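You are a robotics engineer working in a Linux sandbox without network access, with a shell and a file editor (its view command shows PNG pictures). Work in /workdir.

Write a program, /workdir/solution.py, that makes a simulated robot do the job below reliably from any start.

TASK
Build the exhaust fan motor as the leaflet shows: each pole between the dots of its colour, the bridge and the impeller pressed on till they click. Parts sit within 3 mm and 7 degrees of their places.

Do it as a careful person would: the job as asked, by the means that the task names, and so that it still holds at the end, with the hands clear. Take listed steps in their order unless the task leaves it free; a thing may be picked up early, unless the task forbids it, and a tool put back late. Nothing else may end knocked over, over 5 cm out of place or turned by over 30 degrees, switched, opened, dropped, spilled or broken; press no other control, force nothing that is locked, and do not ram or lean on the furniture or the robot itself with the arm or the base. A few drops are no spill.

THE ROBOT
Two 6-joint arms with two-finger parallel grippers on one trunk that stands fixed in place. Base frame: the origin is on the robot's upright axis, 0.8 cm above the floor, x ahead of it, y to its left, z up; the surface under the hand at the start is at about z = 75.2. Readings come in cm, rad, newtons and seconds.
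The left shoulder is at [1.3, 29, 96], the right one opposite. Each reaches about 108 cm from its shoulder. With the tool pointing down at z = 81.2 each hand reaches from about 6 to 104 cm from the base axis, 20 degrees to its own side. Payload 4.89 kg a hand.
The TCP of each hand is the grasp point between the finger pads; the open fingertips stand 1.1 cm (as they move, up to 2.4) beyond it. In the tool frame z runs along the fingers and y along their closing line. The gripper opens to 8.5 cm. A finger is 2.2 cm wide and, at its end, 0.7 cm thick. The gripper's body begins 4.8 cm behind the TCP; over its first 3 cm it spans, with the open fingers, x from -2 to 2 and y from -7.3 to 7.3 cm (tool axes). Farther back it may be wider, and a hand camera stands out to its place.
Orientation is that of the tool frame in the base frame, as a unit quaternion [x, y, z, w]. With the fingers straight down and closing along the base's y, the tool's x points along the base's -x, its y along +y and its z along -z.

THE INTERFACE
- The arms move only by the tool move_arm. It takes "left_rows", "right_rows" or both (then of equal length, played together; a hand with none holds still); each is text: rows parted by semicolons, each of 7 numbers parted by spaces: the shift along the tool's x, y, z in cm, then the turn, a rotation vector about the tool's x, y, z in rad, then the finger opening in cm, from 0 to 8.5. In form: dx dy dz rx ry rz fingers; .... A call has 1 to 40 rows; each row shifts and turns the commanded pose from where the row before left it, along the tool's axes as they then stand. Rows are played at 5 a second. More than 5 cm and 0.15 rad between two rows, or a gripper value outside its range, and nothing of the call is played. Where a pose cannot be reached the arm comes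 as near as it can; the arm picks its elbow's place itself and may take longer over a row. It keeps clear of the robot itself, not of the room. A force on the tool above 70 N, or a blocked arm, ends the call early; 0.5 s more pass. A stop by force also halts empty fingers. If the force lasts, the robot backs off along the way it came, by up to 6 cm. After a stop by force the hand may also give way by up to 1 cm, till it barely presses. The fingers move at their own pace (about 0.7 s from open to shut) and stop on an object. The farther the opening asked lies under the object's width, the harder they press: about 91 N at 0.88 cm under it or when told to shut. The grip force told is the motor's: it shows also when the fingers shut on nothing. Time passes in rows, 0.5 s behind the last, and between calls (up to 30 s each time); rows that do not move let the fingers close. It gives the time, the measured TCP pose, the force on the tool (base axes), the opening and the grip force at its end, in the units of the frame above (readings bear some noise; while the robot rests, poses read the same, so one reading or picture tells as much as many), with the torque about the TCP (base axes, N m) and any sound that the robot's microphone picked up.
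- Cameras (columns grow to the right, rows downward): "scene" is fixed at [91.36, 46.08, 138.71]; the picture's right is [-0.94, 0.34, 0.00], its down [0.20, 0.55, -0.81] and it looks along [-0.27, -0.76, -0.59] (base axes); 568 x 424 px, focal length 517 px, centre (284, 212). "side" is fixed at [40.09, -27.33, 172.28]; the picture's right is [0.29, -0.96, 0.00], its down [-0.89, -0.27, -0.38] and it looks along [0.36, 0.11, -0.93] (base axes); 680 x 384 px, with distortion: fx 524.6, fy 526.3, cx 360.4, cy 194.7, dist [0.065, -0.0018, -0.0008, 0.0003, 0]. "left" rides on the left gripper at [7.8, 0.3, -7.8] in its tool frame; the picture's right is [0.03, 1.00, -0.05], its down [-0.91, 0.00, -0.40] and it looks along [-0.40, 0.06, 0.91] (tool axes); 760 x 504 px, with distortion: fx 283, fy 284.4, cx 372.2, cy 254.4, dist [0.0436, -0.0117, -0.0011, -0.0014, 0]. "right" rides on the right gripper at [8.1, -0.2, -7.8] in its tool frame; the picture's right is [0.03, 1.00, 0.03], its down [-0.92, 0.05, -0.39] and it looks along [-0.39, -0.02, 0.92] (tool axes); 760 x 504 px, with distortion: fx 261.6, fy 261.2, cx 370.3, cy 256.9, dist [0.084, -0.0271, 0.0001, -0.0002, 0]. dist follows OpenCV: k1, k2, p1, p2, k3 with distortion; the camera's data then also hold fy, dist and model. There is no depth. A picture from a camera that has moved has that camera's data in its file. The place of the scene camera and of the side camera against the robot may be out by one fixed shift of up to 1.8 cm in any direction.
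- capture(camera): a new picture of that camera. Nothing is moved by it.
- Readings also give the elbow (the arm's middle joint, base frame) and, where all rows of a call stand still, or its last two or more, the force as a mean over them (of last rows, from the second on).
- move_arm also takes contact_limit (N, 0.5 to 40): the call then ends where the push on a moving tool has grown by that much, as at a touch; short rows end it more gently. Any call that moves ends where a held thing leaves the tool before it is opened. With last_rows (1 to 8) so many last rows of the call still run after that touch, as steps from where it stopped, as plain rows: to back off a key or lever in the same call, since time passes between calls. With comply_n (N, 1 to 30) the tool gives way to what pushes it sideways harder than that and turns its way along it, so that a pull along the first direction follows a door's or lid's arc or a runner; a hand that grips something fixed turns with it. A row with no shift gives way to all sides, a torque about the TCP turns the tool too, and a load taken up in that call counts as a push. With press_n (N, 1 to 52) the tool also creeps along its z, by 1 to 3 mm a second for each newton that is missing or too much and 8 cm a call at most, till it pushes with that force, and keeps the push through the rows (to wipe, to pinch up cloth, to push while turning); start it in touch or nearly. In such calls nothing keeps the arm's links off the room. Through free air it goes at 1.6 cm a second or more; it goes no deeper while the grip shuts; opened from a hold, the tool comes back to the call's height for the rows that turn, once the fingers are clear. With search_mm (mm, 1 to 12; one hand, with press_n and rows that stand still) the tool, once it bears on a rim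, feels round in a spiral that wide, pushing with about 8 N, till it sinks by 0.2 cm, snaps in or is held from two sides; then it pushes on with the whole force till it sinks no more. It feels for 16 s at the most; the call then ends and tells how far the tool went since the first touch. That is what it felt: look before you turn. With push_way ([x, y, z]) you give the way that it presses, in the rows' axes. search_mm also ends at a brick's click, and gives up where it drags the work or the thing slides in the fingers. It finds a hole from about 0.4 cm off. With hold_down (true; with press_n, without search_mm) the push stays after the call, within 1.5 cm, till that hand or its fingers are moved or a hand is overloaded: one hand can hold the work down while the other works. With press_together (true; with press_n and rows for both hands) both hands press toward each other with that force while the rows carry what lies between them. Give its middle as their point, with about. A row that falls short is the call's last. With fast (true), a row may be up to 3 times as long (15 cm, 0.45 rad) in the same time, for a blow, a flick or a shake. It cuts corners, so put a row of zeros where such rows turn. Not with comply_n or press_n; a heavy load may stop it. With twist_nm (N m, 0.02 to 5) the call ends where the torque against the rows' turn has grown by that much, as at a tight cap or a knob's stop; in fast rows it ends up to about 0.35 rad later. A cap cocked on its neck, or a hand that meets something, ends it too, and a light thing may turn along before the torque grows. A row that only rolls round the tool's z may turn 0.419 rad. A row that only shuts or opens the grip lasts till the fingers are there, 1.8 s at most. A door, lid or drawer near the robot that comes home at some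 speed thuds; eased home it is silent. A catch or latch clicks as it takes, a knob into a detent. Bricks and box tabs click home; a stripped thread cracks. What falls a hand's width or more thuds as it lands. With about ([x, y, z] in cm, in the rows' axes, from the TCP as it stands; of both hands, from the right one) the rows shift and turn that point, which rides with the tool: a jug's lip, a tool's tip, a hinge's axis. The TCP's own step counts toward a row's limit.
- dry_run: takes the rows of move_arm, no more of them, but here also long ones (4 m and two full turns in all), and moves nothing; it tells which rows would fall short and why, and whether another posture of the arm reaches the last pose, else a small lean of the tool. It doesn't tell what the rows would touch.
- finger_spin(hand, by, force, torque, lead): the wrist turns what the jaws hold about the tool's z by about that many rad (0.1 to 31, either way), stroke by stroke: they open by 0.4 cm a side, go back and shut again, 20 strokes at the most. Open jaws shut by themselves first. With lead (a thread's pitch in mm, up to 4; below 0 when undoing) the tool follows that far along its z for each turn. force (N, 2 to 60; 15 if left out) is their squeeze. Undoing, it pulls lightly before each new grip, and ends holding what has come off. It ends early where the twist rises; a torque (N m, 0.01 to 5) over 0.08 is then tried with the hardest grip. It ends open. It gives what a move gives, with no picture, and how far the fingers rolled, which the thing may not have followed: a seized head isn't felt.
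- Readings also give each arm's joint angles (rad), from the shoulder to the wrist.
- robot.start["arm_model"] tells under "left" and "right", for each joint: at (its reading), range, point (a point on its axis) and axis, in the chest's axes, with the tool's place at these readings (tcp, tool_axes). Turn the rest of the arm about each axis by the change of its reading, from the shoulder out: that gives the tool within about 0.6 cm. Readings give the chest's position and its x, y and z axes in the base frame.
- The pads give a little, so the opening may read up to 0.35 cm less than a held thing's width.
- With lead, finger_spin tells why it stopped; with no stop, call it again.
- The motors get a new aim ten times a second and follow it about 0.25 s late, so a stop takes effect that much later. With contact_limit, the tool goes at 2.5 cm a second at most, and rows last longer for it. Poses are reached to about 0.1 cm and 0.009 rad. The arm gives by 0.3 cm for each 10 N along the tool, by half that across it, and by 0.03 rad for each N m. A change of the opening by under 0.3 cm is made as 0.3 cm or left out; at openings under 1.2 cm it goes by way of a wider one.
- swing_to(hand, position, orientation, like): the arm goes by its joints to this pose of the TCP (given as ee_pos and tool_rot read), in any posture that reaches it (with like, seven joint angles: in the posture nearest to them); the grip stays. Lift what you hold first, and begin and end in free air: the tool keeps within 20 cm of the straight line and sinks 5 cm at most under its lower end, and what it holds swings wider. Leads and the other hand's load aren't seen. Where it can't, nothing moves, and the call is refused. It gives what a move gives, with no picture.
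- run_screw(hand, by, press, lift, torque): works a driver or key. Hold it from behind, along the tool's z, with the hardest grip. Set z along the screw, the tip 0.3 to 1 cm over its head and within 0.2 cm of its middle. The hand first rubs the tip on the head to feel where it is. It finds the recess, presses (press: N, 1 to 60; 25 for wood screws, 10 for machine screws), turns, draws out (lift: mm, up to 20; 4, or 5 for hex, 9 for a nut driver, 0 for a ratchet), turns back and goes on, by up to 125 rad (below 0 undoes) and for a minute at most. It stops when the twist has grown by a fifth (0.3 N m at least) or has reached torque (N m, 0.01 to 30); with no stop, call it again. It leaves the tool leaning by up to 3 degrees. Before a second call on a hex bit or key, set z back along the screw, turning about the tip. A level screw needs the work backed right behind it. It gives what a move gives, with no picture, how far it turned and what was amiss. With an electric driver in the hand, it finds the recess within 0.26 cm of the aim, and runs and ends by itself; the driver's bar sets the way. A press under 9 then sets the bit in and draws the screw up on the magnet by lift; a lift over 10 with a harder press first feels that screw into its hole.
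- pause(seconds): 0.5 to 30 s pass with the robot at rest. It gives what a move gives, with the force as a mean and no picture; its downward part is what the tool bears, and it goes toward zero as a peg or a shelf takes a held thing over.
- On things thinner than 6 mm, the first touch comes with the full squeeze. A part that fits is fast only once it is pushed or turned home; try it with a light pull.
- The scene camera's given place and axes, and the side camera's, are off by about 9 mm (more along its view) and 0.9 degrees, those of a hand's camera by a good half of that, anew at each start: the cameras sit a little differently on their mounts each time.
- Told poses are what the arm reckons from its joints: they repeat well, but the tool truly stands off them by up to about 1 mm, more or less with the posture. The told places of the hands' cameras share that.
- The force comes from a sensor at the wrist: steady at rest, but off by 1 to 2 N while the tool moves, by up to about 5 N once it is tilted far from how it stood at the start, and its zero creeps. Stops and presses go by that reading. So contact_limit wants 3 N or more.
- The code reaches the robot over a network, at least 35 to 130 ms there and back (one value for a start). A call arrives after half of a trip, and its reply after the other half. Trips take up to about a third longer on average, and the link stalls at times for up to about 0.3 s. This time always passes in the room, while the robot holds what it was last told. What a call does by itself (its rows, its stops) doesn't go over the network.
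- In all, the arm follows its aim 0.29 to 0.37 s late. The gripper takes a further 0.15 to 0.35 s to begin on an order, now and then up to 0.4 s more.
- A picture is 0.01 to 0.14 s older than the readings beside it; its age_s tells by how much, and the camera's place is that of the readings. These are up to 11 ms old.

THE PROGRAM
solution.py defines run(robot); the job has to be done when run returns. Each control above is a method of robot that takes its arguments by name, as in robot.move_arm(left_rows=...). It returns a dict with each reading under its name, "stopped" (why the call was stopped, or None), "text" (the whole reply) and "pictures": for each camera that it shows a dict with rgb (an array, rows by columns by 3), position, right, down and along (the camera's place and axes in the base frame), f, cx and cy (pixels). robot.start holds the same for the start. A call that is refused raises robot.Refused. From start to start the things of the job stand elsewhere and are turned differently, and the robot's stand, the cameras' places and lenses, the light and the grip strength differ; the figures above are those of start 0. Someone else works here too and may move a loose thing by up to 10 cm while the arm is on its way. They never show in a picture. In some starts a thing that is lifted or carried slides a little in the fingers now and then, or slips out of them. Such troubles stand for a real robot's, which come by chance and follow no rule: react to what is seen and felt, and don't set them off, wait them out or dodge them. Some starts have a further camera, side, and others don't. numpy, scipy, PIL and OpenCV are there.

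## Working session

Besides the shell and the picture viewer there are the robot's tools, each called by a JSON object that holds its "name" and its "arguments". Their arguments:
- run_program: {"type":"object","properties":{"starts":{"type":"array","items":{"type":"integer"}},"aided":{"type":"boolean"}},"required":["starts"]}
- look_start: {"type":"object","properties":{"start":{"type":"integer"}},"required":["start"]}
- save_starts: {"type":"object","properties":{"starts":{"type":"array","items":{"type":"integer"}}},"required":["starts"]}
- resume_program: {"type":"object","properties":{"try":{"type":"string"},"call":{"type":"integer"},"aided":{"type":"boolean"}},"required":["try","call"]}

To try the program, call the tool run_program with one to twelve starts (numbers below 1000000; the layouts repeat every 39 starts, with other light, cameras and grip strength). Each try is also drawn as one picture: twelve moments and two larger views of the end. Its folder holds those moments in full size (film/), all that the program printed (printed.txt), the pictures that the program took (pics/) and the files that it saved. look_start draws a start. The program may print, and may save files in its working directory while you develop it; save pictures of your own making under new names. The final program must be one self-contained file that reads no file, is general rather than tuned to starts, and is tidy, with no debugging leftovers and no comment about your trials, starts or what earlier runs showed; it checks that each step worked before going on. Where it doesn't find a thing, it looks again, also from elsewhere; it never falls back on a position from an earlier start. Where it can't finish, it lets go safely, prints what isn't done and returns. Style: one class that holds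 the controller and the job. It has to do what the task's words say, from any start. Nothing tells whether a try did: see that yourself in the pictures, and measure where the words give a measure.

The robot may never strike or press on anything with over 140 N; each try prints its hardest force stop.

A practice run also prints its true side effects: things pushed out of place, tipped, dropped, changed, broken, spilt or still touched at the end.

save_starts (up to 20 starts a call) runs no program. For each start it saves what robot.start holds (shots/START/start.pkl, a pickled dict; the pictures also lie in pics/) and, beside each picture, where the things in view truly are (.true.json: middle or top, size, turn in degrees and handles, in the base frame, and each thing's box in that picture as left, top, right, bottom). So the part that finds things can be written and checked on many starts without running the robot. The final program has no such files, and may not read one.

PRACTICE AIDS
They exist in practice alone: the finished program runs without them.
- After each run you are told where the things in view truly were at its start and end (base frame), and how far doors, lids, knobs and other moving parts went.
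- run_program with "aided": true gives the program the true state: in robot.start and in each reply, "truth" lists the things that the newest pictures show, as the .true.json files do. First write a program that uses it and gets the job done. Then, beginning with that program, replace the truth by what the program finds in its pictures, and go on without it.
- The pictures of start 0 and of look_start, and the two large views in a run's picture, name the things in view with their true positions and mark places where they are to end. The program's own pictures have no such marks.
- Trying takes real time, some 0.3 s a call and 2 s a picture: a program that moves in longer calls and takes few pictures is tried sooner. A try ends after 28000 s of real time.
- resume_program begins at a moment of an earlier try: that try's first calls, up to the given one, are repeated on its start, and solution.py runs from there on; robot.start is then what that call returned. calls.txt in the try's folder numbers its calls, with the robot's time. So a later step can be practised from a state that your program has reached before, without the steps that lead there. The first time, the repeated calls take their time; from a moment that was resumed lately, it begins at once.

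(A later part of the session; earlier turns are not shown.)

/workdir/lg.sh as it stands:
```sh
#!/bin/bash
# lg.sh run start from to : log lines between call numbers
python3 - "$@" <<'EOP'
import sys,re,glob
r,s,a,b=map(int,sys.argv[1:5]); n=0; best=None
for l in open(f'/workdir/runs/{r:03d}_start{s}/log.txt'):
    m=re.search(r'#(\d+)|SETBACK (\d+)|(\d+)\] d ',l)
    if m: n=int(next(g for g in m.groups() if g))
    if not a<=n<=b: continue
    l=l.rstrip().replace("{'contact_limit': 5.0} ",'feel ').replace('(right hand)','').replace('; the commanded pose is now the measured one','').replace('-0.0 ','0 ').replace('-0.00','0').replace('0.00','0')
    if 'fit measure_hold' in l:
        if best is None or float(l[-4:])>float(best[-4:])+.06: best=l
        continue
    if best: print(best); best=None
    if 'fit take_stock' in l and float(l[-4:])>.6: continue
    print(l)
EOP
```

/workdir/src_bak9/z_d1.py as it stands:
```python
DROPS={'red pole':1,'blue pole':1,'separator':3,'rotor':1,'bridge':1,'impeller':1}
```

```bash
cd /workdir && sed -n 520,850p src/d_job.py
```

```text
                part.pose = part.pose @ turn(PI * Z)
        return (self.choose_grip(part, self.seat_goals(part.kind)) or self.choose_grip(part, self.rest_goals(part, True))
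                or self.choose_grip(part, self.rest_goals(part, False)))

    def plan_shove(self, part):
        """Where the shut fingertips start, and the way that they go, to push a part toward the open."""
        body, middle, cloud = part.kind.body, moved(part.pose, part.kind.balance), self.cloud(part)
        own, cloud = surface(body, part.pose), cloud[norm(cloud - middle) < 22]
        toward_the_open = unit(moved(self.station, REST_SPOTS[0]) - middle)
        options = []
        for way in level(circle(1., count=16), 0) @ self.station[:3, :3].T:
            price = self.random.uniform(0, .4) - .5 * way @ toward_the_open
            for pose in (shift(length * way + .2 * Z) @ part.pose for length in np.linspace(1, SHOVE, 4)):
                free = gap(body, moved(inverse(pose), cloud), 2.)
                blocked = min(free + .1, gap(self.room, moved(inverse(self.station) @ pose, body.corners))) < 0
                price += 1.5 * blocked - .3 * free
            heights = np.arange(own[:, 2].max() - .25, own[:, 2].min(), -.3)
            for z, aside, *lean in grid(heights, [0, -.8, .8], [0, -.35, .35], [0, -.35, .35]):
                spot = np.r_[middle[:2], z + norm(lean)] + aside * np.cross(Z, way)
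                options.append((price + .5 * z + 2 * norm(lean) + .5 * abs(aside), way, shift(spot) @ turn([*lean, 0])))
        for _, way, tips in sorted(options, key=lambda option: option[0])[:1200]:
            for quarter in POCKETS:
                over = tips @ axes(way, -Z, fingertip(0) * Z) @ quarter
                starts = (shift(-back * way) @ over for back in np.arange(1, 12, .3))
                start = next((tool for tool in starts if gap(self.hand(0), moved(inverse(tool), own), .3) > .2), None)
                if start is not None and all(self.within_reach(tool) and not self.crowding(tool, 0, cloud, (0,), .2)
                                             for tool in (shift(length * way) @ start for length in np.linspace(0, SHOVE, 4))):
                    return start, way
        raise Trouble(f'the {part.kind.name} can be neither gripped nor pushed as it lies')

    # ---- where parts go

    def seats_for(self, kind):
        return [seat for seat in range(len(kind.seats)) if 'pole' not in kind.name or self.slot_colours[seat] in kind.name]

    def open_seats(self, kind):
        taken = [part.seat for part in self.parts if part.kind is kind]
        return [seat for seat in self.seats_for(kind) if seat not in taken]

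    def seat_goals(self, kind):
        """Poses in the open seats. The pockets beside the posts admit fewer grips, so the others are kept for last."""
        count = kind.folds or 12
        return [Record(seat=seat, pose=self.frame @ kind.seats[seat] @ turn(Z * k * 2 * PI / count) @ way, entry=kind.entry,
                       above=0., cost=.6 * (kind.name == 'separator' and seat % 2 == 0))
                for seat in self.open_seats(kind) for k in range(count) for way in kind.ways_up]

    def rest_goals(self, part, better):
        """Poses on a free spot to set the part down in; if better, only ones that are upright or nearer to it.

        A lying part is best left with its top end away from the wall. One that is let go aslant is held by its upper end.
        """
        kind, cloud = part.kind, self.cloud(part)
        spots = moved(self.station, REST_SPOTS)
        spot = max(spots, key=lambda each: min(norm((cloud - each)[:, :2]).min(), kind.radius + 4))
        in_the_open = norm((spots - part.pose[:3, 3])[:, :2]).min() < 4
        goals = []
        for up in [*kind.ups, *(kind.slants if better and in_the_open else ())]:
            aslant = np.abs(up).max() < 1
            for angle in np.arange(12) * PI / 6 if up[2] == 1 or up[2] > part.pose[2, 2] + .4 or not better else ():
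                pose = turn(Z * angle) @ lying(up)
                middle, heights = moved(pose, kind.balance), moved(pose, kind.body.corners)[:, 2]
                pose = shift(*(spot - middle)[:2], self.ground(spot) - heights.min()) @ pose
                cost = 10 - 4 * up[2] - 1.5 * pose[1, 2] + 9 * aslant * max(-pose[0, 2], 0) + (up[2] < 0) * abs(pose[0, 1])
                cost += self.random.uniform(0, 3) * (in_the_open and not better)
                above = aslant * (self.ground(spot) + np.ptp(heights) - 2.5)
                goals += [Record(seat=None, pose=pose @ way, cost=cost, entry=.7, above=above) for way in kind.ways_up]
        return goals

    def seat_of(self, kind, pose):
        """The open seat in which a part with this pose sits (or waits for its click), or None."""
        for goal in self.seat_goals(kind):
            off = moved(pose, kind.balance) - moved(goal.pose, kind.balance)
            angle = norm((pose - goal.pose)[:3, 2]) if kind.round_seat else norm(rotvec(inverse(goal.pose) @ pose))
            if norm(off[:2]) < .24 and -.3 < off[2] < (ENTERED if kind.clicks else .2) and angle < .1:
                return goal.seat
        return None

    # ---- handling a part

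    def holding(self):
        return abs(self.state['right_grip_width'] - self.load.width) < .22

    def take(self, part, grip):
        kind, others = part.kind, self.bodies(part)
        hold = inverse(grip.tool) @ part.pose
        self.opening = grip.opening
        tips = moved(grip.tool, fingertips(self.opening))
        rise = moved(part.pose, kind.body.corners)[:, 2].max() + .9 - tips[:, 2].min()
        stretch = fingertip(grip.way.width) - fingertip(self.opening)
        to_the_ground = (tips[:, 2] - self.ground(tips)).min() < stretch + .12
        self.travel(backed(grip.tool, rise))
        pose, share = fit([self.snap()], kind.body, part.pose, LEVEL, others)
        if share < FAIR or norm((pose - part.pose)[:3, 3]) > .35:
            self.forget(part)
            raise Trouble(f'the {kind.name} has been moved')
        tool = pose @ inverse(hold)
        self.feel(backed(tool, rise - .5), backed(tool, -(stretch + .2) * to_the_ground), step=.4)
        if (self.tool() - tool)[2, 3] > .4:
            raise Trouble(f'the fingers met something on the way to the {kind.name}')
        if to_the_ground:
            self.move(backed(self.tool(), stretch + .02))
        self.fingers(grip.way.width - grip.way.squeeze)
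        part.width = self.state['right_grip_width']
        if abs(part.width - grip.way.width) > .25 or self.state['right_grip_force'] < 4:
            self.forget(part)
            raise Trouble(f'the fingers did not get the {kind.name}')
        off = inverse(self.tool()) @ tool
        part.hold = nudge(np.r_[off[:3, 3], rotvec(off)] * [1, 0, 1, 0, 1, 0]) @ hold
        part.down, self.load = -tool[2, :3], part
        self.move(shift(1.5 * Z) @ self.aim, step=.6)

    def shove(self, part):
        start, way = self.plan_shove(part)
        self.opening = 0.
        self.travel(backed(start, 4.5))
        if not self.feel(start, step=.4):
            self.feel(shift(SHOVE * way) @ start, step=.4, limit=9.)
            part.pose = shift((self.aim - start)[:3, 3]) @ part.pose
        self.forget(part)
        self.move(shift(-.2 * way) @ self.aim, backed(shift(-.2 * way) @ self.aim, 5), step=1.2)

    def measure_hold(self, view, in_doubt):
        """Finds how the load sits in the fingers. It may have slid the way that its weight pulled; if in doubt, any way."""
        part, others, pads = self.load, self.bodies(), view.tool @ shift(1.8 * Z)
        kind, known = part.kind, view.tool @ part.hold
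        pulls = [part.down, -view.tool[2, :3]][:1 + (norm(part.down + view.tool[2, :3]) > .3)]
        starts = [(known, 0.)] + [(view.tool @ shift(length * unit(pull * [1, 0, 1])) @ part.hold, .08 * length)
                                  for pull in pulls for length in np.arange(.2, 1.3, .2)]
        if in_doubt:
            prepare(view, self.wood, others)
            x, z, angle = grid(np.arange(-.9, 1, .1), np.arange(-.9, 1, .1), np.arange(-.3, .31, .03)).T
            slides = stack(Rotation.from_rotvec(np.outer(angle, Y)).as_matrix(), np.c_[x, 0 * x, z])
            tried = pads @ slides @ inverse(pads) @ known
            price = .04 + .1 * np.hypot(x, z) + .4 * np.abs(angle)
            merits = np.dot([1, .45], rate([view], kind, tried @ shift(kind.balance), 1.)) - price
            starts += [(tried[k], price[k]) for k in leaders(tried, merits, 8, .25)]
        fits = [(*fit([view], kind.body, start, PINCHED, others, pads), price) for start, price in starts]
        pose, share, _ = max(fits, key=lambda entry: entry[1] - entry[2])
        if share > FAIR:
            part.hold = inverse(view.tool) @ pose
        elif not in_doubt:
            self.measure_hold(view, True)

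    def line_up(self, goal, in_doubt):
        """Brings the load just over the goal, by sight."""
        part = self.load
        over = shift((goal.entry + 1.2) * Z) @ goal.pose @ inverse(part.hold)
        if norm((over - self.aim)[:2, 3]) < 1 and norm(rotvec(inverse(over) @ self.aim)) < .1:
            self.move(over, step=1.)
        else:
            self.travel(over)
        view = self.snap()
        self.measure_hold(view, in_doubt)
        if goal.seat is not None:
            change = self.follow_frame([view])
            if change is None or norm((change @ goal.pose - goal.pose)[:3, 3]) > .6:
                raise Trouble('the frame is no longer where it was')
            goal.pose = change @ goal.pose
        if self.clearance(goal.pose @ inverse(part.hold), part.width, self.cloud())[0] < -.1:
            raise Trouble(f'the {part.kind.name} slid too far in the fingers')
        self.move(shift((goal.entry + .5) * Z) @ goal.pose @ inverse(part.hold))

    def height_over(self, goal):
        """How far the load still is above the goal."""
        return moved(self.tool() @ self.load.hold - goal.pose, self.load.kind.balance)[2]

    def press(self, force, **options):
        self.play([self.aim] * 6, press_n=force, push_way=(-self.aim[2, :3]).tolist(), **options)

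    def clicked(self):
        return any(sound in self.sounds for sound in ('snap', 'click'))

    def put(self, goal):
        """Lowers the load into the goal till it bears, and lets it go."""
        part, kind, into_seat = self.load, self.load.kind, goal.seat is not None
        entered = min(ENTERED, kind.entry - .75) if into_seat else ENTERED
        self.sounds = ''
        for attempt in range(4):
            self.line_up(goal, attempt > 1)
            self.feel(shift(-.7 * Z) @ goal.pose @ inverse(part.hold), step=.15)
            if self.height_over(goal) > entered and into_seat and attempt:
                self.press(9, search_mm=1 + attempt)
                self.press(2)
            if self.height_over(goal) <= entered:
                break
            self.move(shift((goal.entry + .8 - self.height_over(goal)) * Z) @ self.aim, step=.5)
        else:
            raise Trouble(f'the {kind.name} does not go in')
        if into_seat and (kind.clicks or self.height_over(goal) > .15):
            self.press(9)
            self.press(2)
        if into_seat and self.clicked():
            self.clicked_on.add(kind.name)
        self.release()

    def release(self):
        part, self.load = self.load, None
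        part.pose = self.tool() @ part.hold
        self.fingers(part.width + .5)
        self.move(backed(self.aim, 5.5), step=1.2)

    def check_seated(self, part, seat):
        """Looks whether the part sits in its seat, from two more sides if one picture leaves a doubt."""
        kind, view, others = part.kind, self.snap(), self.bodies(part)
        fits = [fit([view], kind.body, start, [.12, .12, .08, .03, .03, .04], others) for start in (seat, part.pose)]
        part.pose, share = fits[0] if fits[0][1] > fits[1][1] - .04 else fits[1]
        if share < SURE or self.seat_of(kind, part.pose) is None:
            self.examine(part)
        part.seat = self.seat_of(kind, part.pose)
        if part.seat is None:
            raise Trouble(f'the {kind.name} does not sit right')

    def press_home(self, part):
        """Pushes with the shut fingertips on a part that lies on its seat, till it clicks."""
        spot = part.pose[:3, 3] + self.station[:3, :3] @ part.kind.clicks * self.scale
        tool = axes(self.station[:3, 0], -Z, spot + fingertip(0) * Z)
        self.travel(backed(tool, 5))
        self.fingers(0)
        self.sounds = ''
        self.feel(backed(tool, -.6), step=.3)
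        if abs(self.tool()[2, 3] - tool[2, 3]) > .45:
            part.seat = None
            raise Trouble(f'the {part.kind.name} was not felt on its seat')
        for force in (25, 35, 44, 52):
            if not self.clicked():
                self.press(force)
        for _ in range(4):
            if not self.clicked() and norm(np.array(self.state['right_ft_force'])) < 61:
                self.play([backed(self.aim, -.15)] * 3)
        if self.clicked():
            self.clicked_on.add(part.kind.name)
        self.press(2)
        self.move(backed(self.aim, 5), step=1.2)
        if part.kind.name not in self.clicked_on:
            part.seat = None
            raise Trouble(f'the {part.kind.name} did not click')

    def advance(self, names):
        """Brings one part of these kinds into its seat, or into a pose from which it can go there."""
        for part in self.parts:
            if part.kind.name in names and part.kind.clicks and part.seat is not None:
                return self.press_home(part)
        self.round_up()
        plans = [(part, self.plan(part)) for part in self.parts if part.kind.name in names and part.seat is None]
        if not plans:
            raise Trouble(f'no further {names[0].split()[-1]} was found')
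        part, _ = min(plans, key=lambda plan: (plan[1].cost if plan[1] else 99) + plan[0].tries)
        part.tries += 1
        self.examine(part)
        grip = self.plan(part)
        if not grip or (self.misses > 2 and abs(part.pose[2, 2]) < .98):
            self.misses = 0
            return self.shove(part)
        self.misses += 1
        self.take(part, grip)
        self.misses = 0
        self.put(grip.goal)
        if grip.goal.above:
            self.forget(part)
        return None if grip.goal.seat is None else self.check_seated(part, grip.goal.pose)

    def free_hand(self):
        """Sets down what is still held, and lifts the open hand clear."""
        part = self.load
        if not part:
            self.fingers(max(self.opening, self.state['right_grip_width'] + .5 * (self.state['right_grip_force'] > 4)))
            return self.move(backed(self.aim, np.clip(self.station[2, 3] + 14 - self.lowest(self.aim), 0, 6)), step=1.5)
        self.move(shift(3 * Z) @ self.aim, step=1.)
        goals = self.rest_goals(part, False)
        goal = self.choose_goal(part.hold, part.width, goals, self.cloud())[1]
        pose = goal.pose if goal else shift((goals[0].pose - self.aim @ part.hold)[:3, 3]) @ self.aim @ part.hold
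        self.travel(shift(5 * Z) @ pose @ inverse(part.hold))
        self.feel(shift(-9 * Z) @ self.aim, step=.25)
        return self.release()

    def undone(self, names):
        """What is left to do for these kinds of part, in words."""
        left = []
        for name in names:
            empty = len(self.open_seats(self.kinds[name]))
            if empty:
                left.append(f'{empty} x {name} not in place')
            elif self.kinds[name].clicks and name not in self.clicked_on:
                left.append(f'{name} not clicked on')
        return left

    def recover(self):
        """After a setback: frees the hand, and looks whether the frame has kept its place."""
        for _ in range(3):
            try:
                self.free_hand()
                return self.follow_frame(self.survey([(0, 0, 24, 0, .2)]))
            except Trouble as trouble:
                print(f'While freeing the hand: {trouble}.')
        raise Trouble('the hand could not be freed')

    def assemble(self):
        self.take_stock(self.get_bearings())
        for step in STEPS:
            self.setbacks = 0
            for _ in range(40):
                if not self.undone(step) or self.setbacks > 14:
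                    break
                try:
                    self.advance(step)
                except Trouble as trouble:
                    print(f'Setback: {trouble}.')
                    self.setbacks += 1
                    self.recover()
            if self.undone(step):
                raise Trouble('a step could not be finished')

    def build(self):
        try:
            self.assemble()
        except Trouble as trouble:
            print(f'Stopped: {trouble}.')
        try:
            if self.kinds and not self.load:
                self.travel(self.station @ shift(-20, 8, 26) @ DOWN)
        except Trouble as trouble:
            print(f'The hand did not get back: {trouble}.')
        left = self.undone(self.kinds) if self.kinds else ['nothing is built']
        print('Not done: ' + '; '.join(left) + '.' if left else 'The motor is built.')
```

```bash
cd /workdir && ./lg.sh 19 13 318 440 | cut -c1-220
```

```text
  #318 t837.1 feel at [81.89, -37.81, 80.5] off 0.07 F [-0.4, -0.3, 0.6] g 3.92 0.2 []
  held 2.69 70.2
  #321 t842.3 {} at [81.86, -37.84, 91.78] off 0 F [-0.4, -0.3, -0.2] g 1.85 0.0 ['heard: thud', 'stopped in row 4 : the held thing left the tool']
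!! SETBACK 321 the bridge slipped out of the fingers
   fit follow_frame frame [325] d -0.04 -0.02 0 / 0 0.0 0.0 share 0.91
   find bridge in 3: 14.04 -2.12 0.81 / -0.6 -0.2 -179.0 merit 0.90 3s
== take bridge #335 from 14.06 -2.10 0.79 / 0.3 0 -179.0 seat 0 c1.2 w2.70 o3.9 tip[-0.  -0.  -0.1] t0/0 r1.4/1.4
   fit take bridge [337] d -0.01 0.03 0 / 0.0 0 0 share 0.94
  #338 t878.4 feel at [81.83, -37.86, 80.47] off 0.07 F [0.0, -0.3, 0.3] g 3.92 0.1 []
  held 2.69 72.8
   fit measure_hold bridge [342] d -0.01 0 0.01 / 0.0 0.0 0.1 share 0.86
   fit follow_frame frame [342] d 0 -0.01 -0.01 / 0.0 0 0.0 share 0.95
  #344 t893.4 feel at [67.71, -36.13, 86.62] off 0 F [-1.0, -0.8, 0.6] g 2.69 72.9 ["stopped in row 32 : CONTACT"]
   err -0.06 -0.01 0.13 / 0.1 0.4 -0.2
  #345 t895.4 {'press_n': 9} at [67.72, -36.13, 86.61] off 0 F [-2.7, -0.7, 6.8] g 2.69 73.5 []
  #346 t897.4 {'press_n': 2} at [67.72, -36.13, 86.63] off 0 F [-1.3, -0.5, 0.3] g 2.69 73.5 []
   fit check_seated bridge [349] d -0.06 -0.01 0.07 / 0.2 -0.1 -0.2 share 0.85
   fit check_seated bridge [349] d 0.01 -0.02 0 / -0.2 -0.3 0 share 0.91
  seated 0 0.06 0.03 0.14 / -0.1 -0.2 179.8
  #352 t909.9 feel at [67.63, -33.3, 87.45] off 0 F [-0.5, -0.4, 1.3] g 0.0 69.2 ["stopped in row 19 : CONTACT"]
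  #353 t911.8 {'press_n': 25} at [67.64, -33.3, 87.41] off 0 F [-6.3, -0.5, 24.4] g 0.0 76.9 []
  #354 t913.8 {'press_n': 35} at [67.6, -33.3, 87.31] off 0 F [-10.3, -0.8, 34.8] g 0.0 76.6 ['heard: snap']
  #355 t915.8 {'press_n': 2} at [67.61, -33.31, 87.33] off 0 F [-0.1, -0.3, 0.6] g 0.0 69.2 []
== take impeller #360 from 6.99 -18.49 0.03 / 0 0.1 36.1 seat 0 c2.4 w3.53 o4.7 tip[-0.1 -0.1  1.7] t16/16 r1.4/0.0
   fit take impeller [362] d -0.01 -0.01 0 / 0 0 0.0 share 0.84
  #363 t936.3 feel at [75.33, -53.97, 81.32] off 0.06 F [-0.1, 0.0, 1.1] g 4.76 0.0 []
  held 3.47 66.3
!! inject drop impeller 368
!! SETBACK 369 the impeller slipped out of the fingers
   fit follow_frame frame [373] d 0.05 -0.01 0 / 0 0 0 share 0.88
   find impeller in 3: 3.46 -10.45 2.20 / 23.2 -30.6 174.8 merit 0.86 5s
== take impeller #383 from 3.48 -10.46 2.19 / 23.2 -30.7 174.8 seat 0 c2.3 w3.53 o4.7 tip[-0.   0.1  1.7] t9/23 r1.0/-0.5
   fit take impeller [385] d 0 0.02 0.01 / 0.0 0 0.0 share 0.84
  #386 t985.0 feel at [72.3, -47.16, 83.37] off 0.05 F [-0.7, -0.6, 0.7] g 4.73 0.0 []
  #388 t988.8 {} at [72.24, -47.15, 84.52] off 0.37 F [0.4, -0.9, -11.0] g 3.47 67.2 []
  held 3.47 66.0
  #390 t995.7 {} at [67.08, -36.47, 93.99] off 0.58 F [-0.1, -1.5, -0.7] g 3.47 66.6 ['heard: pop']
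   fit measure_hold impeller [392] d -0.03 0.07 0.04 / 1.1 0.4 -0.5 share 0.40
   fit follow_frame frame [392] d -0.01 0.02 0 / 0.0 0.0 0.0 share 0.18
!! SETBACK 392 the frame is no longer where it was
  #395 t1007.8 feel at [45.99, -32.25, 82.87] off 0 F [0.0, -1.1, 0.6] g 3.47 66.0 ["stopped in row 13 : CONTACT"]
   fit follow_frame frame [399] d -0.02 0.04 0 / 0.0 0 0.0 share 0.20
   fit follow_frame frame [399] d 0 0 0 / 0 0.0 0 share 0.74
   fit follow_frame frame [399] d 0 0 0 / 0.0 0.0 -0.1 share 0.67
   fit take_stock impeller [401, 403] d -0.01 0.06 0.01 / 0.2 -1.6 0.9 share 0.20
   find impeller in 2: -20.95 2.89 -0.92 / -0.1 0.0 1.1 merit 0.86 1s
!! SETBACK 403 the impeller is no longer where it was
   fit follow_frame frame [407] d -0.04 0 0 / 0 0.0 0 share 0.85
== take impeller #411 from -20.96 2.90 -0.91 / -0.1 0.0 1.1 seat 0 c2.0 w3.53 o4.7 tip[0.4 0.7 1.4] t0/0 r-1.2/0.4
   fit take impeller [413] d -0.04 0.01 0 / 0 0.0 0 share 0.89
  #414 t1050.5 feel at [47.05, -33.22, 80.28] off 0.10 F [-0.7, -0.9, 1.3] g 4.73 0.1 []
  held 3.53 65.8
   fit measure_hold impeller [418] d 0.04 0 0.01 / -0.5 -0.5 1.5 share 0.66
   fit follow_frame frame [418] d 0.02 0.03 0 / 0.0 0.0 0 share 0.82
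  #420 t1065.5 feel at [67.65, -36.63, 90.35] off 0 F [-0.3, -0.5, 0.8] g 3.53 65.2 ["stopped in row 20 : CONTACT"]
   err 0.03 0.02 0.15 / -0.1 0.0 0.0
  #421 t1067.5 {'press_n': 9} at [67.69, -36.62, 90.34] off 0 F [-0.8, -0.4, 8.4] g 3.53 65.2 []
  #422 t1069.4 {'press_n': 2} at [67.69, -36.56, 90.36] off 0 F [-0.4, -0.7, 2.7] g 3.53 65.1 []
   fit check_seated impeller [425] d 0.01 0.05 0.08 / 0.2 -0.1 0.5 share 0.87
   fit check_seated impeller [425] d 0.04 -0.03 0 / 0.2 0 0.4 share 0.91
  seated 0 -0.01 0.02 0.17 / -0.1 -0.1 0.5
  #428 t1082.9 feel at [66.96, -36.17, 91.94] off 0 F [-0.5, -0.6, 1.1] g 0.0 65.1 ["stopped in row 18 : CONTACT"]
  #429 t1084.9 {'press_n': 25} at [67.03, -36.18, 91.89] off 0 F [-3.2, -1.1, 25.2] g 0.0 76.5 []
  #430 t1086.9 {'press_n': 35} at [67.09, -36.18, 91.89] off 0 F [-4.6, -1.1, 35.7] g 0.0 76.5 []
  #431 t1088.8 {'press_n': 44} at [67.11, -36.18, 91.87] off 0 F [-5.5, -1.1, 43.9] g 0.0 76.8 []
  #432 t1090.8 {'press_n': 52} at [67.19, -36.16, 91.78] off 0 F [-7.1, -1.0, 53.0] g 0.0 76.6 ['heard: snap']
  #433 t1092.8 {'press_n': 2} at [67.02, -36.19, 91.82] off 0 F [-1.3, -1.3, 2.9] g 0.0 76.6 []
```

```bash
cd /workdir && ls; ls tries 2>/dev/null | tail -5; cat sm.sh; cat dev/vs.py; cat src/b_parts.py
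```

```text
__pycache__
dev
lg.sh
mk.sh
pics
runs
shots
sm.sh
solution.py
src
src_bak8
src_bak9
start0
summ.py
#!/bin/bash
# sm.sh run start [from to]: only the notable lines
python3 - "$@" <<'EOP'
import sys,re
r,s=map(int,sys.argv[1:3]); a,b=map(int,sys.argv[3:5]) if len(sys.argv)>3 else (0,9999); n=0; best=None; errs=0
def nums(l): return [float(x) for x in re.findall(r'-?\d+\.\d+',l)]
for l in open(f'/workdir/runs/{r:03d}_start{s}/log.txt'):
    m=re.search(r'#(\d+)|SETBACK (\d+)|(\d+)\] d ',l)
    if m: n=int(next(g for g in m.groups() if g))
    if not a<=n<=b: continue
    l=l.rstrip().replace("{'contact_limit': 5.0} ",'feel ').replace('(right hand)','').replace('; the commanded pose is now the measured one','')
    v=nums(l); show=False
    if 'fit measure_hold' in l:
        if best is None: best=[l,[]]
        best[1].append(v[-1]); continue
    if best:
        if max(best[1])>best[1][0]+.02 or best[1][0]<.5: print('   hold',re.search(r'hold (.*?\])',best[0])[1],best[1])
        best=None
    if '!!' in l or 'heard' in l and 'snap' not in l or 'left the tool' in l: show=True
    elif '== take' in l: errs=0; show=float(re.search(r' c([\d.]+)',l)[1])>2.9; last=l
    elif '   find' in l: show=n>30 or v[-1]<.62
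    elif '   fit' in l: show=v[-1]<.58 or max(map(abs,v[:3]))>.2
    elif '   err' in l: errs+=1; show=abs(v[2])>.25 or max(map(abs,v[:2]))>.13
    elif '  seated' in l: show='None' in l or max(map(abs,v[:2]))>.17
    elif 'snap' in l: show=True
    elif 'search' in l: show=True
    if show: print(l.replace('-0.0 ','0 ').replace('-0.00','0').replace('0.00','0')[:220])
EOP
from lib import *
run,start,z=int(sys.argv[1]),sys.argv[2],float(sys.argv[3]); ns=[int(a) for a in sys.argv[4:]] or nums(run,start)
sheet([label(cv2.resize(bgr(lv(run,n,start))[::-1,::-1],None,fx=z,fy=z,interpolation=cv2.INTER_AREA),n) for n in ns],min(len(ns),int(2.01/z)))


# ------------------------------------------------- the kit and the station
# The station's axes: origin under the frame's middle on the board's top, x toward the leaflet, y to the left.

RIM, FLOOR, POST_TOP, POST_OFFSET, BOARD_THICKNESS, RAIL = 4., 1.2, 6.6, 7.8, .9, .8
SLOTS = [turn(Z * (PI / 4 + k * PI / 2)) for k in range(4)]
POCKETS = [turn(Z * k * PI / 2) for k in range(4)]
BLADES = [turn(Z * k * 2 * PI / 5) for k in range(5)]
DOTS = np.vstack([moved(slot, [[5.7, -2.2, RIM], [5.7, 2.2, RIM]]) for slot in SLOTS])
BOARD = rectangle(-9.2, 15.8, -25, 25)
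WALL = -28.5


def frame_pieces():
    side = line(level([[4.8, -4.8], [4.8, -.55], [5.95, -.97], [5.95, .97], [4.8, .55], [4.8, 4.8]], RIM), pitch=.25)
    side += line(level([[6.6, -5.6], [6.6, 5.6], [5.6, 6.6]], RIM), pitch=.4) + prism(rectangle(5.95, 6.6, -2, 2), FLOOR, RIM)
    half = np.array([[4.8, .55], [6.6, 1.2], [6.6, 5.6], [6.1, 6.1], [4.8, 4.8]])
    for sign in (1, -1):
        side += ring(.505, RIM + .01, 5.7, sign * 2.2) + prism(half * [1, sign], FLOOR, RIM, pitch=.6)
    collar = rectangle(3.25, 6.15, -.55, .55)
    pocket = line(level(rectangle(3.55, 5.85, -.24, .24), 2.4), True, .4) + line(level(collar, 2.4), True, .4)
    pocket += prism(collar, FLOOR, 2.4)
    pieces = ring(1.16, 1.85) + ring(9., 1., pitch=.6) + prism(circle(8.9), 0, FLOOR - .15, pitch=.7) + prism(circle(1.15), 1, 1.85)
    for slot, place in zip(SLOTS, POCKETS):
        pieces += put(slot, side) + put(place, pocket)
    for y in (-POST_OFFSET, POST_OFFSET):
        pieces += rod(.6, RIM, POST_TOP, 0, y) + ring(.6, POST_TOP, 0, y) + rod(.3, POST_TOP, 7.5, 0, y)
    return pieces


def pole_pieces(colour):
    pieces = block(np.array([[.89, -.43], [2.2, -.9], [2.2, .9], [.89, .43]]), .8, 2.8, 'steel')
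    across = np.linspace(-1.38, 1.38, 8)
    shoe = np.r_[[[-.89, -1.38]], np.c_[np.sqrt(2.35 ** 2 - across ** 2) - 3.7, across], [[-.89, 1.38]]]
    pieces += line(level(shoe, .8)) + line(level(shoe, 2.8))
    coil = np.r_[grid([-.6, .6], [-1.32, 1.32], [.48, 3.52]), grid([-.6, .6], [-1., 1.], [.17, 3.83])]
    pieces += solid(coil, 'copper')
    pieces += [('flanks', grid([-.5, -.38, -.26, .26, .38, .5], [-1, 1], [.5, 3.5], [.37], [0], [0]))]
    for sign in (1, -1):
        pieces += block(rectangle(sign * .71, sign * .89, -1.49, 1.49), 0, 4, colour)
        pieces += line([[-1.8, sign * 1.38, .8], [-1.8, sign * 1.38, 2.8]])
        pieces += prism(np.array([[-.89, 0], [-1.25, 0], [-1.77, 1.38], [-.89, 1.38]]) * [1, sign], .8, 2.8, 'steel')
        for x in (-.12, .12):
            pieces += line([[x, sign * 1.42, .7], [x, sign * 1.42, 3.3]], pitch=.3)
            pieces += line([[x, -.9, 2 + sign * 1.96], [x, .9, 2 + sign * 1.96]], pitch=.3)
    return pieces


def separator_pieces():
    return block(rectangle(-1.1, 1.1, -.19, .19), 0, 5, 'cream', .15)


def rotor_pieces():
    pieces = rod(.5, 0, 1.3) + rod(2.19, 1.35, 3.35, colour='steel') + rod(.495, 3.35, 7.85) + rod(.345, 7.85, 9.7)
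    return pieces + ring(.5, 0) + ring(2.19, 1.35) + ring(2.17, 3.35) + ring(.5, 3.4) + ring(.5, 7.85) + ring(.3, 9.72)


def bridge_pieces():
    pieces = wire(rectangle(-1.29, 1.29, -8.8, 8.8), 0, .58, .25) + rod(1.24, .58, 1.55, colour='brass')
    for y in (-8.8, -4.4, 0, 4.4):
        pieces += prism(rectangle(-1.29, 1.29, max(y - .1, -8.8), y + 4.4), 0, .58, 'slate')
    pieces += ring(1.24, .58) + ring(1.24, 1.55) + ring(.55, 1.57) + ring(.55, 0)
    for y, z in grid([-POST_OFFSET, POST_OFFSET], [0, .58]):
        pieces += ring(.35, z, 0, y, .12)
    return pieces


def impeller_pieces():
    edge = np.array([[1.7, .66, .73], [2.6, 1.28, .69], [3.6, 1.96, .63], [4.5, 2.21, .55],
                     [5.15, 2.04, .45], [5.76, 1.68, .35], [5.98, .8, .17]])
    upper, lower = edge + .9 * Z, edge * [1, -1, -1] + .9 * Z
    blade = line(np.r_[upper, lower[::-1]], pitch=.3)
    for span in (slice(0, 2), slice(1, 4), slice(3, 7)):
        sheet = np.r_[upper[span], lower[span]]
        blade += solid(np.r_[sheet + .02 * Z, sheet - .02 * Z], 'green', .55)
    pieces = rod(1.7, 0, 2.76, colour='green') + ring(1.7, 0) + ring(1.71, 1.86) + ring(1.7, 2.76)
    for way in BLADES:
        pieces += put(way, blade)
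    return pieces


def grip(axis, width, spots, face, cost=0., squeeze=.55):
    """A way to hold a part: the closing line, spots for the pads' ends and the face that the pads should cover."""
    return Record(axis=np.array(axis, float), width=width, spots=np.array(spots, float), face=face, cost=cost, squeeze=squeeze)


def make_kinds(scale):
    """The kinds of part.

    ups: the axes that may point up at rest; folds: how often it repeats round its z (0: round); seats: its poses in the
    frame; entry: how far above a seat it first meets the work; twins: turns after which it looks much the same;
    ways_up: turns after which it is the same; clicks: the spot on which the fingertips press it home;
    slants: directions that may point up when it is let go, for it to lie down right side up.
    """
    def span(low, high):
        return np.linspace(low, high, round((high - low) / .1) + 1)

    def flip(axis, height):
        return shift(height * scale * Z) @ turn(PI * axis) @ shift(-height * scale * Z)

    def kind(name, pieces, balance, ups, folds, seats, entry, grips, twins=(), ways_up=(), slants=(), round_seat=False,
             clicks=None):
        for way in grips:
            way.width, way.spots, way.face = way.width * scale, way.spots * scale, way.face * scale
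        body, balance = shape(pieces, scale), np.array(balance) * scale
        return Record(name=name, body=body, balance=balance, ups=ups, folds=folds, grips=grips, twins=twins, clicks=clicks,
                      seats=[way @ shift(np.array(place) * scale) for way, place in seats], entry=entry * scale,
                      ways_up=[np.eye(4), *ways_up], round_seat=round_seat, radius=norm(body.corners - balance).max(),
                      paint=next(each for each in PAINTS if each in body.paint), aspects=aspects(body, balance), slants=slants)

    middle, spokes = np.eye(4), level(circle(1.)[:12], 0)
    kinds = [kind(f'{colour} pole', pole_pieces(colour), [.1, 0, 1.9], [Z, Y, -Y, X, -X, -Z], 1,
                  [(slot, [3.7, 0, FLOOR]) for slot in SLOTS], 2.3,
                  [grip(X, 1.8, [[0, 0, 3.]], grid([0], span(-1.5, 1.5), span(2.9, 4))),
                   grip(X, 1.8, grid([0], [-.8, .8], [4.1]), grid([0], span(-1.5, 1.5), span(2.9, 4)), 1.),
                   grip(Y, 3., [[0, 0, 2.9], [0, 0, 2.], [0, 0, 1.1]], grid(span(-.9, .9), [0], span(0, 4)), .2),
                   grip(Z, 4., [[0, 0, 2.]], grid(span(-.9, .9), span(-1.5, 1.5), [2]), 2.),
                   grip(X, 3.55, [[.42, 0, 1.6]], grid([0], span(-.9, .9), span(.8, 2.8)), 3.)],
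                  twins=[flip(axis, 2) for axis in (X, Y, Z)]) for colour in ('red', 'blue')]
    kinds.append(kind('separator', separator_pieces(), [0, 0, 2.5], [Z, Y, X], 2,
                      [(pocket, [4.7, 0, FLOOR]) for pocket in POCKETS], 1.2,
                      [grip(Y, .4, [[0, 0, 3.9], [0, 0, 1.1]], grid(span(-1.1, 1.1), [0], span(0, 5))),
                       grip(Y, .4, grid([-.3, .3], [0], [.6, 2.5, 4.4]), grid(span(-1.1, 1.1), [0], span(0, 5)), 3.),
                       grip(X, 2.2, [[0, 0, z] for z in (3.9, 4.5, 1.1, .5)], grid([0], span(-.2, .2), span(0, 5)), 1.5, .45),
                       grip(Z, 5., grid([0, -.6, .6], [0], [2.5]), grid(span(-1.1, 1.1), span(-.2, .2), [2.5]), 3., .45)],
                      ways_up=[flip(X, 2.5)]))
    kinds.append(kind('rotor', rotor_pieces(), [0, 0, 2.7], [Z, X], 0, [(middle, [0, 0, .6])], 2.1,
                      [grip(axis, 1., [[0, 0, 5.4]], grid([0], [0], span(3.5, 7.8)), 0, .9) for axis in spokes], round_seat=True))
    kinds.append(kind('bridge', bridge_pieces(), [0, 0, .4], [Z, X, -Z], 2, [(middle, [0, 0, POST_TOP])], 3.8,
                      [grip(X, 2.6, [[0, 0, -.1]], grid([0], span(-2, 2), span(0, .6)), 0, .9),
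                       grip(Y, 2.5, [[0, 0, .75]], grid([0], [0], span(.6, 1.6)), 3., .9),
                       grip(Z, .6, grid([-.3, .3], [-2.8, 2.8], [.3]), grid(span(-1.3, 1.3), span(-5, 5), [.3]), 3.),
                       grip(X, 2.6, grid([0], [-6.8, 6.8], [.3]), grid([0], span(-8.8, 8.8), span(0, .6)), 6., .9)],
                      clicks=[0, 2.8, .58], slants=unit(grid([0], [3, -3], [1]))))
    chord = grid([4.5], [0], span(.3, 1.5))
    kinds.append(kind('impeller', impeller_pieces(), [0, 0, 1.2], [Z, -Z], 5, [(turn(-PI / 2 * Z), [0, 0, 8.5])], 1.9,
                      [grip(axis, 3.4, [[0, 0, 1.9]], grid([0], [0], span(0, 2.8)), 0, .7) for axis in spokes]
                      + [grip(moved(blade, Y), 4.4, moved(blade, [[4.6, 0, 1.8], [4., 0, 1.3]]), moved(blade, chord), 5., .7)
                         for blade in BLADES],
                      slants=[moved(blade, unit(3 * X + Z)) for blade in BLADES], round_seat=True, clicks=[0, 0, 2.76]))
    return {each.name: each for each in kinds}


def holder_pieces():
    """The wooden holders on the board, and the board's sides."""
    pieces = prism(circle(2., -4.8, -15.5), 0, 1.3) + wire(BOARD, -.6, -.15, .4)
    for y in (11.4, 15., 18.6, 22.2):
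        pieces += block(rectangle(10.6, 13.8, y - .67, y + .67), 0, 1., pitch=.3)
    for y in (-7., 3.):
        pieces += block(rectangle(12.1, 15.3, y - .4, y + .4), 0, .78, pitch=.3)
    return pieces


def room_shape(scale):
    """Board, bench, wall, leaflet and the space taken by the neighbouring machine."""
    leaflet = np.r_[grid([17.7, 60], [-26, 18], [-1]), grid([36.5, 60], [-26, 18], [30])]
    boxes = [(BOARD * scale, -20, 0), (rectangle(-45, 60, -40, 90), -20, -BOARD_THICKNESS * scale),
             (rectangle(-90, 60, -60, WALL), -20, 120), (rectangle(-8, 0, 28.5, 90), -20, 4), (rectangle(0, 60, 30.3, 90), -20, 4),
             (rectangle(-2, 60, 34.5, 90), -20, 16), (rectangle(14, 60, 32, 90), -20, 26)]
    return shape([('solid', leaflet)] + [('solid', np.r_[level(plan, z0), level(plan, z1)]) for plan, z0, z1 in boxes])


def fingertip(opening):
    """How far the fingertips stand beyond the TCP."""
    return float(np.interp(opening, [0, 1.5, 3, 5, 7, 8.5], [2.35, 2.35, 2.28, 2.05, 1.6, 1.08]))


def fingertips(opening):
    """The outer corners of the fingers' ends."""
    return grid([-1.1, 1.1], [-opening / 2 - .75, opening / 2 + .75], [fingertip(opening)])


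def hand_shape(opening):
    """Wrist, camera and plug; then what the camera sees of the hand: the palm and the fingers."""
    tip, half = fingertip(opening), opening / 2
    wrist = circle(4.2, count=12)
    pieces = [np.r_[level(wrist, -30), level(wrist, -7.5)], grid([6.8, 11.2], [-2, 2], [-11.5, -8.6]),
              grid([-6.5, -3], [-2.5, 2.5], [-13.5, -8]), grid([-2, 2], [-4, 4], [-8, -4.8])]
    for sign in (1, -1):
        link = np.r_[grid([-2, 2], [min(half + .2, .62 * half + .45), half + 3.2], [tip - 4.2, tip - 6]),
                     grid([-2, 2], [.6, half / 2 + 5.3], [-8])]
        back = np.r_[grid([-.8, .8], [half + .3, half + 1.2], [tip - .3]), grid([-.8, .8], [half + 1.5], [tip - .65]),
                     grid([-.8, .8], [half + .3, half + 1.65], [tip - 4.5])]
        finger = [grid([-1.1, 1.1], [half, half + .75], [tip - 3.8, tip]), back, link]
        pieces += [corners * [1, sign, 1] for corners in finger]
    return shape([('solid', corners.astype(float)) for corners in pieces])
```

```bash
cd /workdir/dev && python3 vs.py 19 13 0.66 373 375 377 379 385 392 399 && cd .. && ./lg.sh 19 5 0 999 | grep -n -i "rotor" | cut -c1-200 | head -60
```

```text
11:   find rotor in 12: -15.86 -4.71 -0.90 / 0.1 0.1 -3.1 merit 0.60 10s
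79:   fit take_stock rotor [120] d 0.05 0.01 0 / 0 0.0 0.0 share 0.53
106:   fit take_stock rotor [153] d 0.05 0.01 0 / -0.1 0 0.0 share 0.54
233:   fit take_stock rotor [380] d -0.01 -0.02 0 / 0.1 0 0.0 share 0.54
245:== take rotor #398 from -15.80 -4.71 -0.88 / -0.1 -0.1 -3.1 seat 0 c0.8 w0.99 o2.2 tip[ 0.  -0.   5.4] t0/0 r0.3/-0.2
246:   fit take rotor [400] d 0 -0.04 0 / 0 0 0.0 share 0.55
249:!! inject drop rotor 406
250:!! SETBACK 407 the rotor slipped out of the fingers
253:   find rotor in 3: -7.87 0.29 1.25 / 0.5 -90.2 0.5 merit 0.36 5s
254:   find rotor in 9: 16.26 3.49 -0.24 / -62.7 13.5 -144.1 merit 0.32 11s
255:!! SETBACK 429 no further rotor was found
257:   find rotor in 3: -7.57 1.31 1.41 / 28.4 47.5 -22.4 merit 0.33 5s
258:   find rotor in 12: 20.45 1.38 1.93 / 4.7 -35.7 -88.1 merit 0.31 15s
259:!! SETBACK 457 no further rotor was found
261:   find rotor in 3: -12.51 -0.16 1.26 / -127.0 -0.4 -127.2 merit 0.37 5s
262:   find rotor in 9: 15.49 3.29 -1.32 / 2.3 46.3 8.3 merit 0.38 12s
263:!! SETBACK 479 no further rotor was found
265:   find rotor in 3: 7.08 -6.99 6.55 / 16.7 35.6 47.3 merit 0.39 5s
266:   find rotor in 12: 15.01 5.74 -0.88 / -9.6 44.1 -14.7 merit 0.32 16s
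267:!! SETBACK 507 no further rotor was found
269:   find rotor in 3: -12.54 -1.47 0.17 / -120.9 15.8 -119.0 merit 0.34 5s
270:   find rotor in 9: 17.08 3.35 -1.21 / 34.2 27.4 95.7 merit 0.38 12s
271:!! SETBACK 529 no further rotor was found
273:   find rotor in 3: 7.10 -7.00 6.56 / -0.1 38.2 -1.3 merit 0.37 5s
274:   find rotor in 12: 16.94 2.14 -1.07 / 44.7 19.8 128.9 merit 0.33 16s
275:!! SETBACK 557 no further rotor was found
277:   find rotor in 3: -12.52 0.20 1.25 / -126.8 -0.3 -127.5 merit 0.36 5s
278:   find rotor in 9: 19.88 -5.62 1.23 / -60.6 -73.0 -61.9 merit 0.30 12s
279:!! SETBACK 579 no further rotor was found
281:   find rotor in 3: -7.89 0.42 1.28 / 0.7 -90.3 0.7 merit 0.37 5s
282:   find rotor in 12: 15.44 16.30 -2.08 / -43.3 36.8 -94.8 merit 0.36 16s
283:!! SETBACK 607 no further rotor was found
285:   find rotor in 3: -12.51 -0.09 1.24 / -127.0 -0.5 -127.2 merit 0.35 6s
286:   find rotor in 9: 15.30 16.28 -1.87 / -68.1 12.2 -149.6 merit 0.34 15s
287:!! SETBACK 629 no further rotor was found
289:   find rotor in 3: -12.52 -0.11 1.25 / -127.0 -0.4 -127.2 merit 0.37 7s
290:   find rotor in 12: 9.89 -4.23 12.13 / 102.8 97.3 45.1 merit 0.29 18s
291:!! SETBACK 657 no further rotor was found
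293:   find rotor in 3: 7.52 -8.86 6.19 / 1.0 38.1 1.9 merit 0.38 7s
294:   find rotor in 9: 16.90 2.23 -1.06 / -26.1 32.5 -74.9 merit 0.39 13s
295:!! SETBACK 679 no further rotor was found
297:   find rotor in 3: 7.62 -7.01 6.14 / -44.5 18.4 -129.6 merit 0.35 5s
298:   find rotor in 12: 14.94 5.40 -1.49 / -66.2 23.0 -128.1 merit 0.36 16s
299:!! SETBACK 707 no further rotor was found
301:   find rotor in 3: -1.27 -0.07 4.83 / -108.1 84.9 -48.3 merit 0.33 6s
302:   find rotor in 9: 15.64 5.19 -1.52 / -43.3 31.6 -96.7 merit 0.33 13s
303:!! SETBACK 729 no further rotor was found
305:   find rotor in 3: -7.88 0.44 0.69 / 48.4 -79.8 -47.6 merit 0.34 5s
306:   find rotor in 12: 20.95 13.19 2.38 / 14.7 -25.7 -10.9 merit 0.32 19s
307:!! SETBACK 757 no further rotor was found
```

View /workdir/pics/m.png

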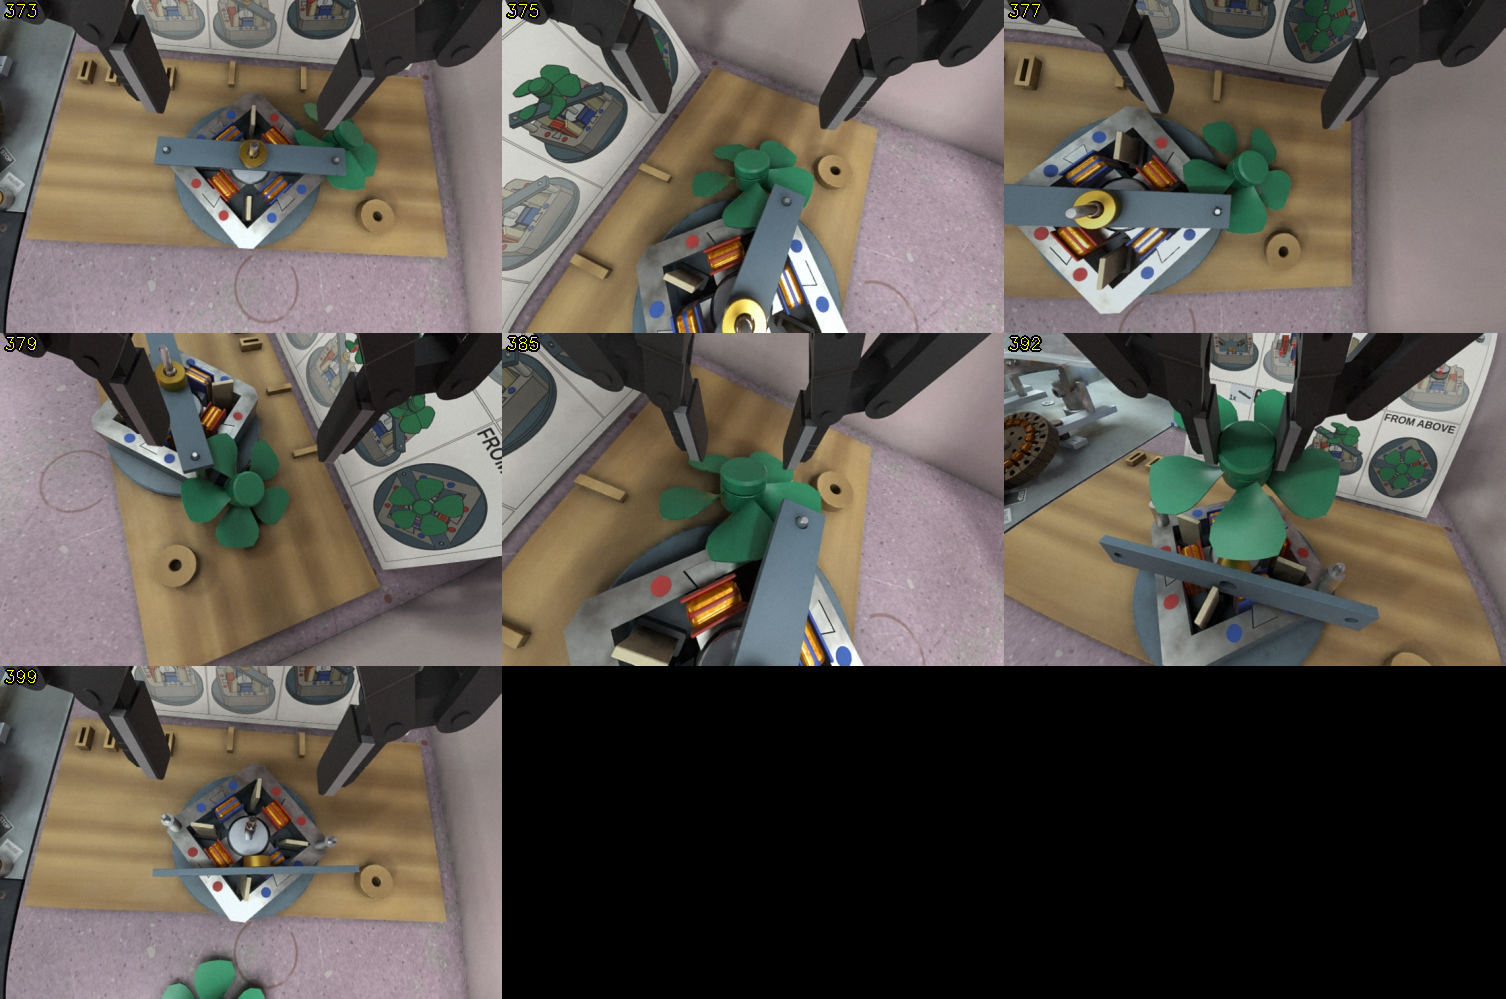

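```bash
cd /workdir && ./lg.sh 19 5 395 412 | cut -c1-200; cat src/z_drop.py src/z_d1.py; ls runs/019_start5 | grep -v '^v0' ; ls runs/019_start5/film; sed -n 404,410p runs/019_start5/calls.txt | cut -c1-250
```

```text
== take rotor #398 from -15.80 -4.71 -0.88 / -0.1 -0.1 -3.1 seat 0 c0.8 w0.99 o2.2 tip[ 0.  -0.   5.4] t0/0 r0.3/-0.2
   fit take rotor [400] d 0 -0.04 0 / 0 0 0.0 share 0.55
  #401 t1051.9 feel at [64.56, -46.5, 83.58] off 0.04 F [-0.8, 0.0, 0.2] g 2.17 0.1 []
  held 0.97 91.7
!! inject drop rotor 406
!! SETBACK 407 the rotor slipped out of the fingers
  #408 t1063.7 {} at [75.43, -43.12, 93.95] off 0.07 F [-0.3, -0.7, -0.1] g 1.77 0.3 ['heard: thud']
   fit follow_frame frame [411] d 0.01 0 0 / 0 0.0 0.0 share 0.88
   find rotor in 3: -7.87 0.29 1.25 / 0.5 -90.2 0.5 merit 0.36 5s
import zlib
_Dev=Dev
class Dev(_Dev):
    drops=None
    def line_up(s,goal,d):
        if s.drops is None: s.drops=dict(DROPS); s.rr=np.random.default_rng(zlib.crc32(s.frame.tobytes()))
        nm=s.load.kind.name
        if s.drops.get(nm,0)>0 and not getattr(s,'skip',0) and s.load.pose[2,2]>.99 and goal.seat is not None:
            s.drops[nm]-=1; r=s.rr; T=s.aim.copy()
            s.move(shift(0,0,r.uniform(6,8)+3.5*(nm in('bridge','impeller'))+(nm=='rotor'))@T)
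            if r.random()<.5: s.move(shift(*(r.uniform(0,1)*(s.frame-T)[:2,3]),0)@s.aim)
            s.move(s.aim@turn([r.normal()*.08,r.normal()*.08,0])); log('!! inject drop',nm,s.n)
            s.fingers(s.load.width+.8)
        super().line_up(goal,d)
_print=print
def print(*a,**k):
    if k or not str(a[0]).startswith('Setback'): _print(*a,**k)
DROPS={'red pole':1,'blue pole':1,'separator':2,'rotor':1,'bridge':1,'impeller':1}
calls.txt
film
film.png
fits.pkl
log.txt
pics
printed.txt
solution.py
00_0s.png
01_50s.png
02_125s.png
03_209s.png
04_327s.png
05_471s.png
06_655s.png
07_928s.png
08_1275s.png
09_1491s.png
10_1752s.png
11_1962s.png
404 1057.2 s move_arm
405 1058.7 s move_arm
406 1060.3 s move_arm
407 1062.2 s move_arm
408 1063.7 s move_arm
409 1064.8 s move_arm
410 1068.5 s move_arm
```

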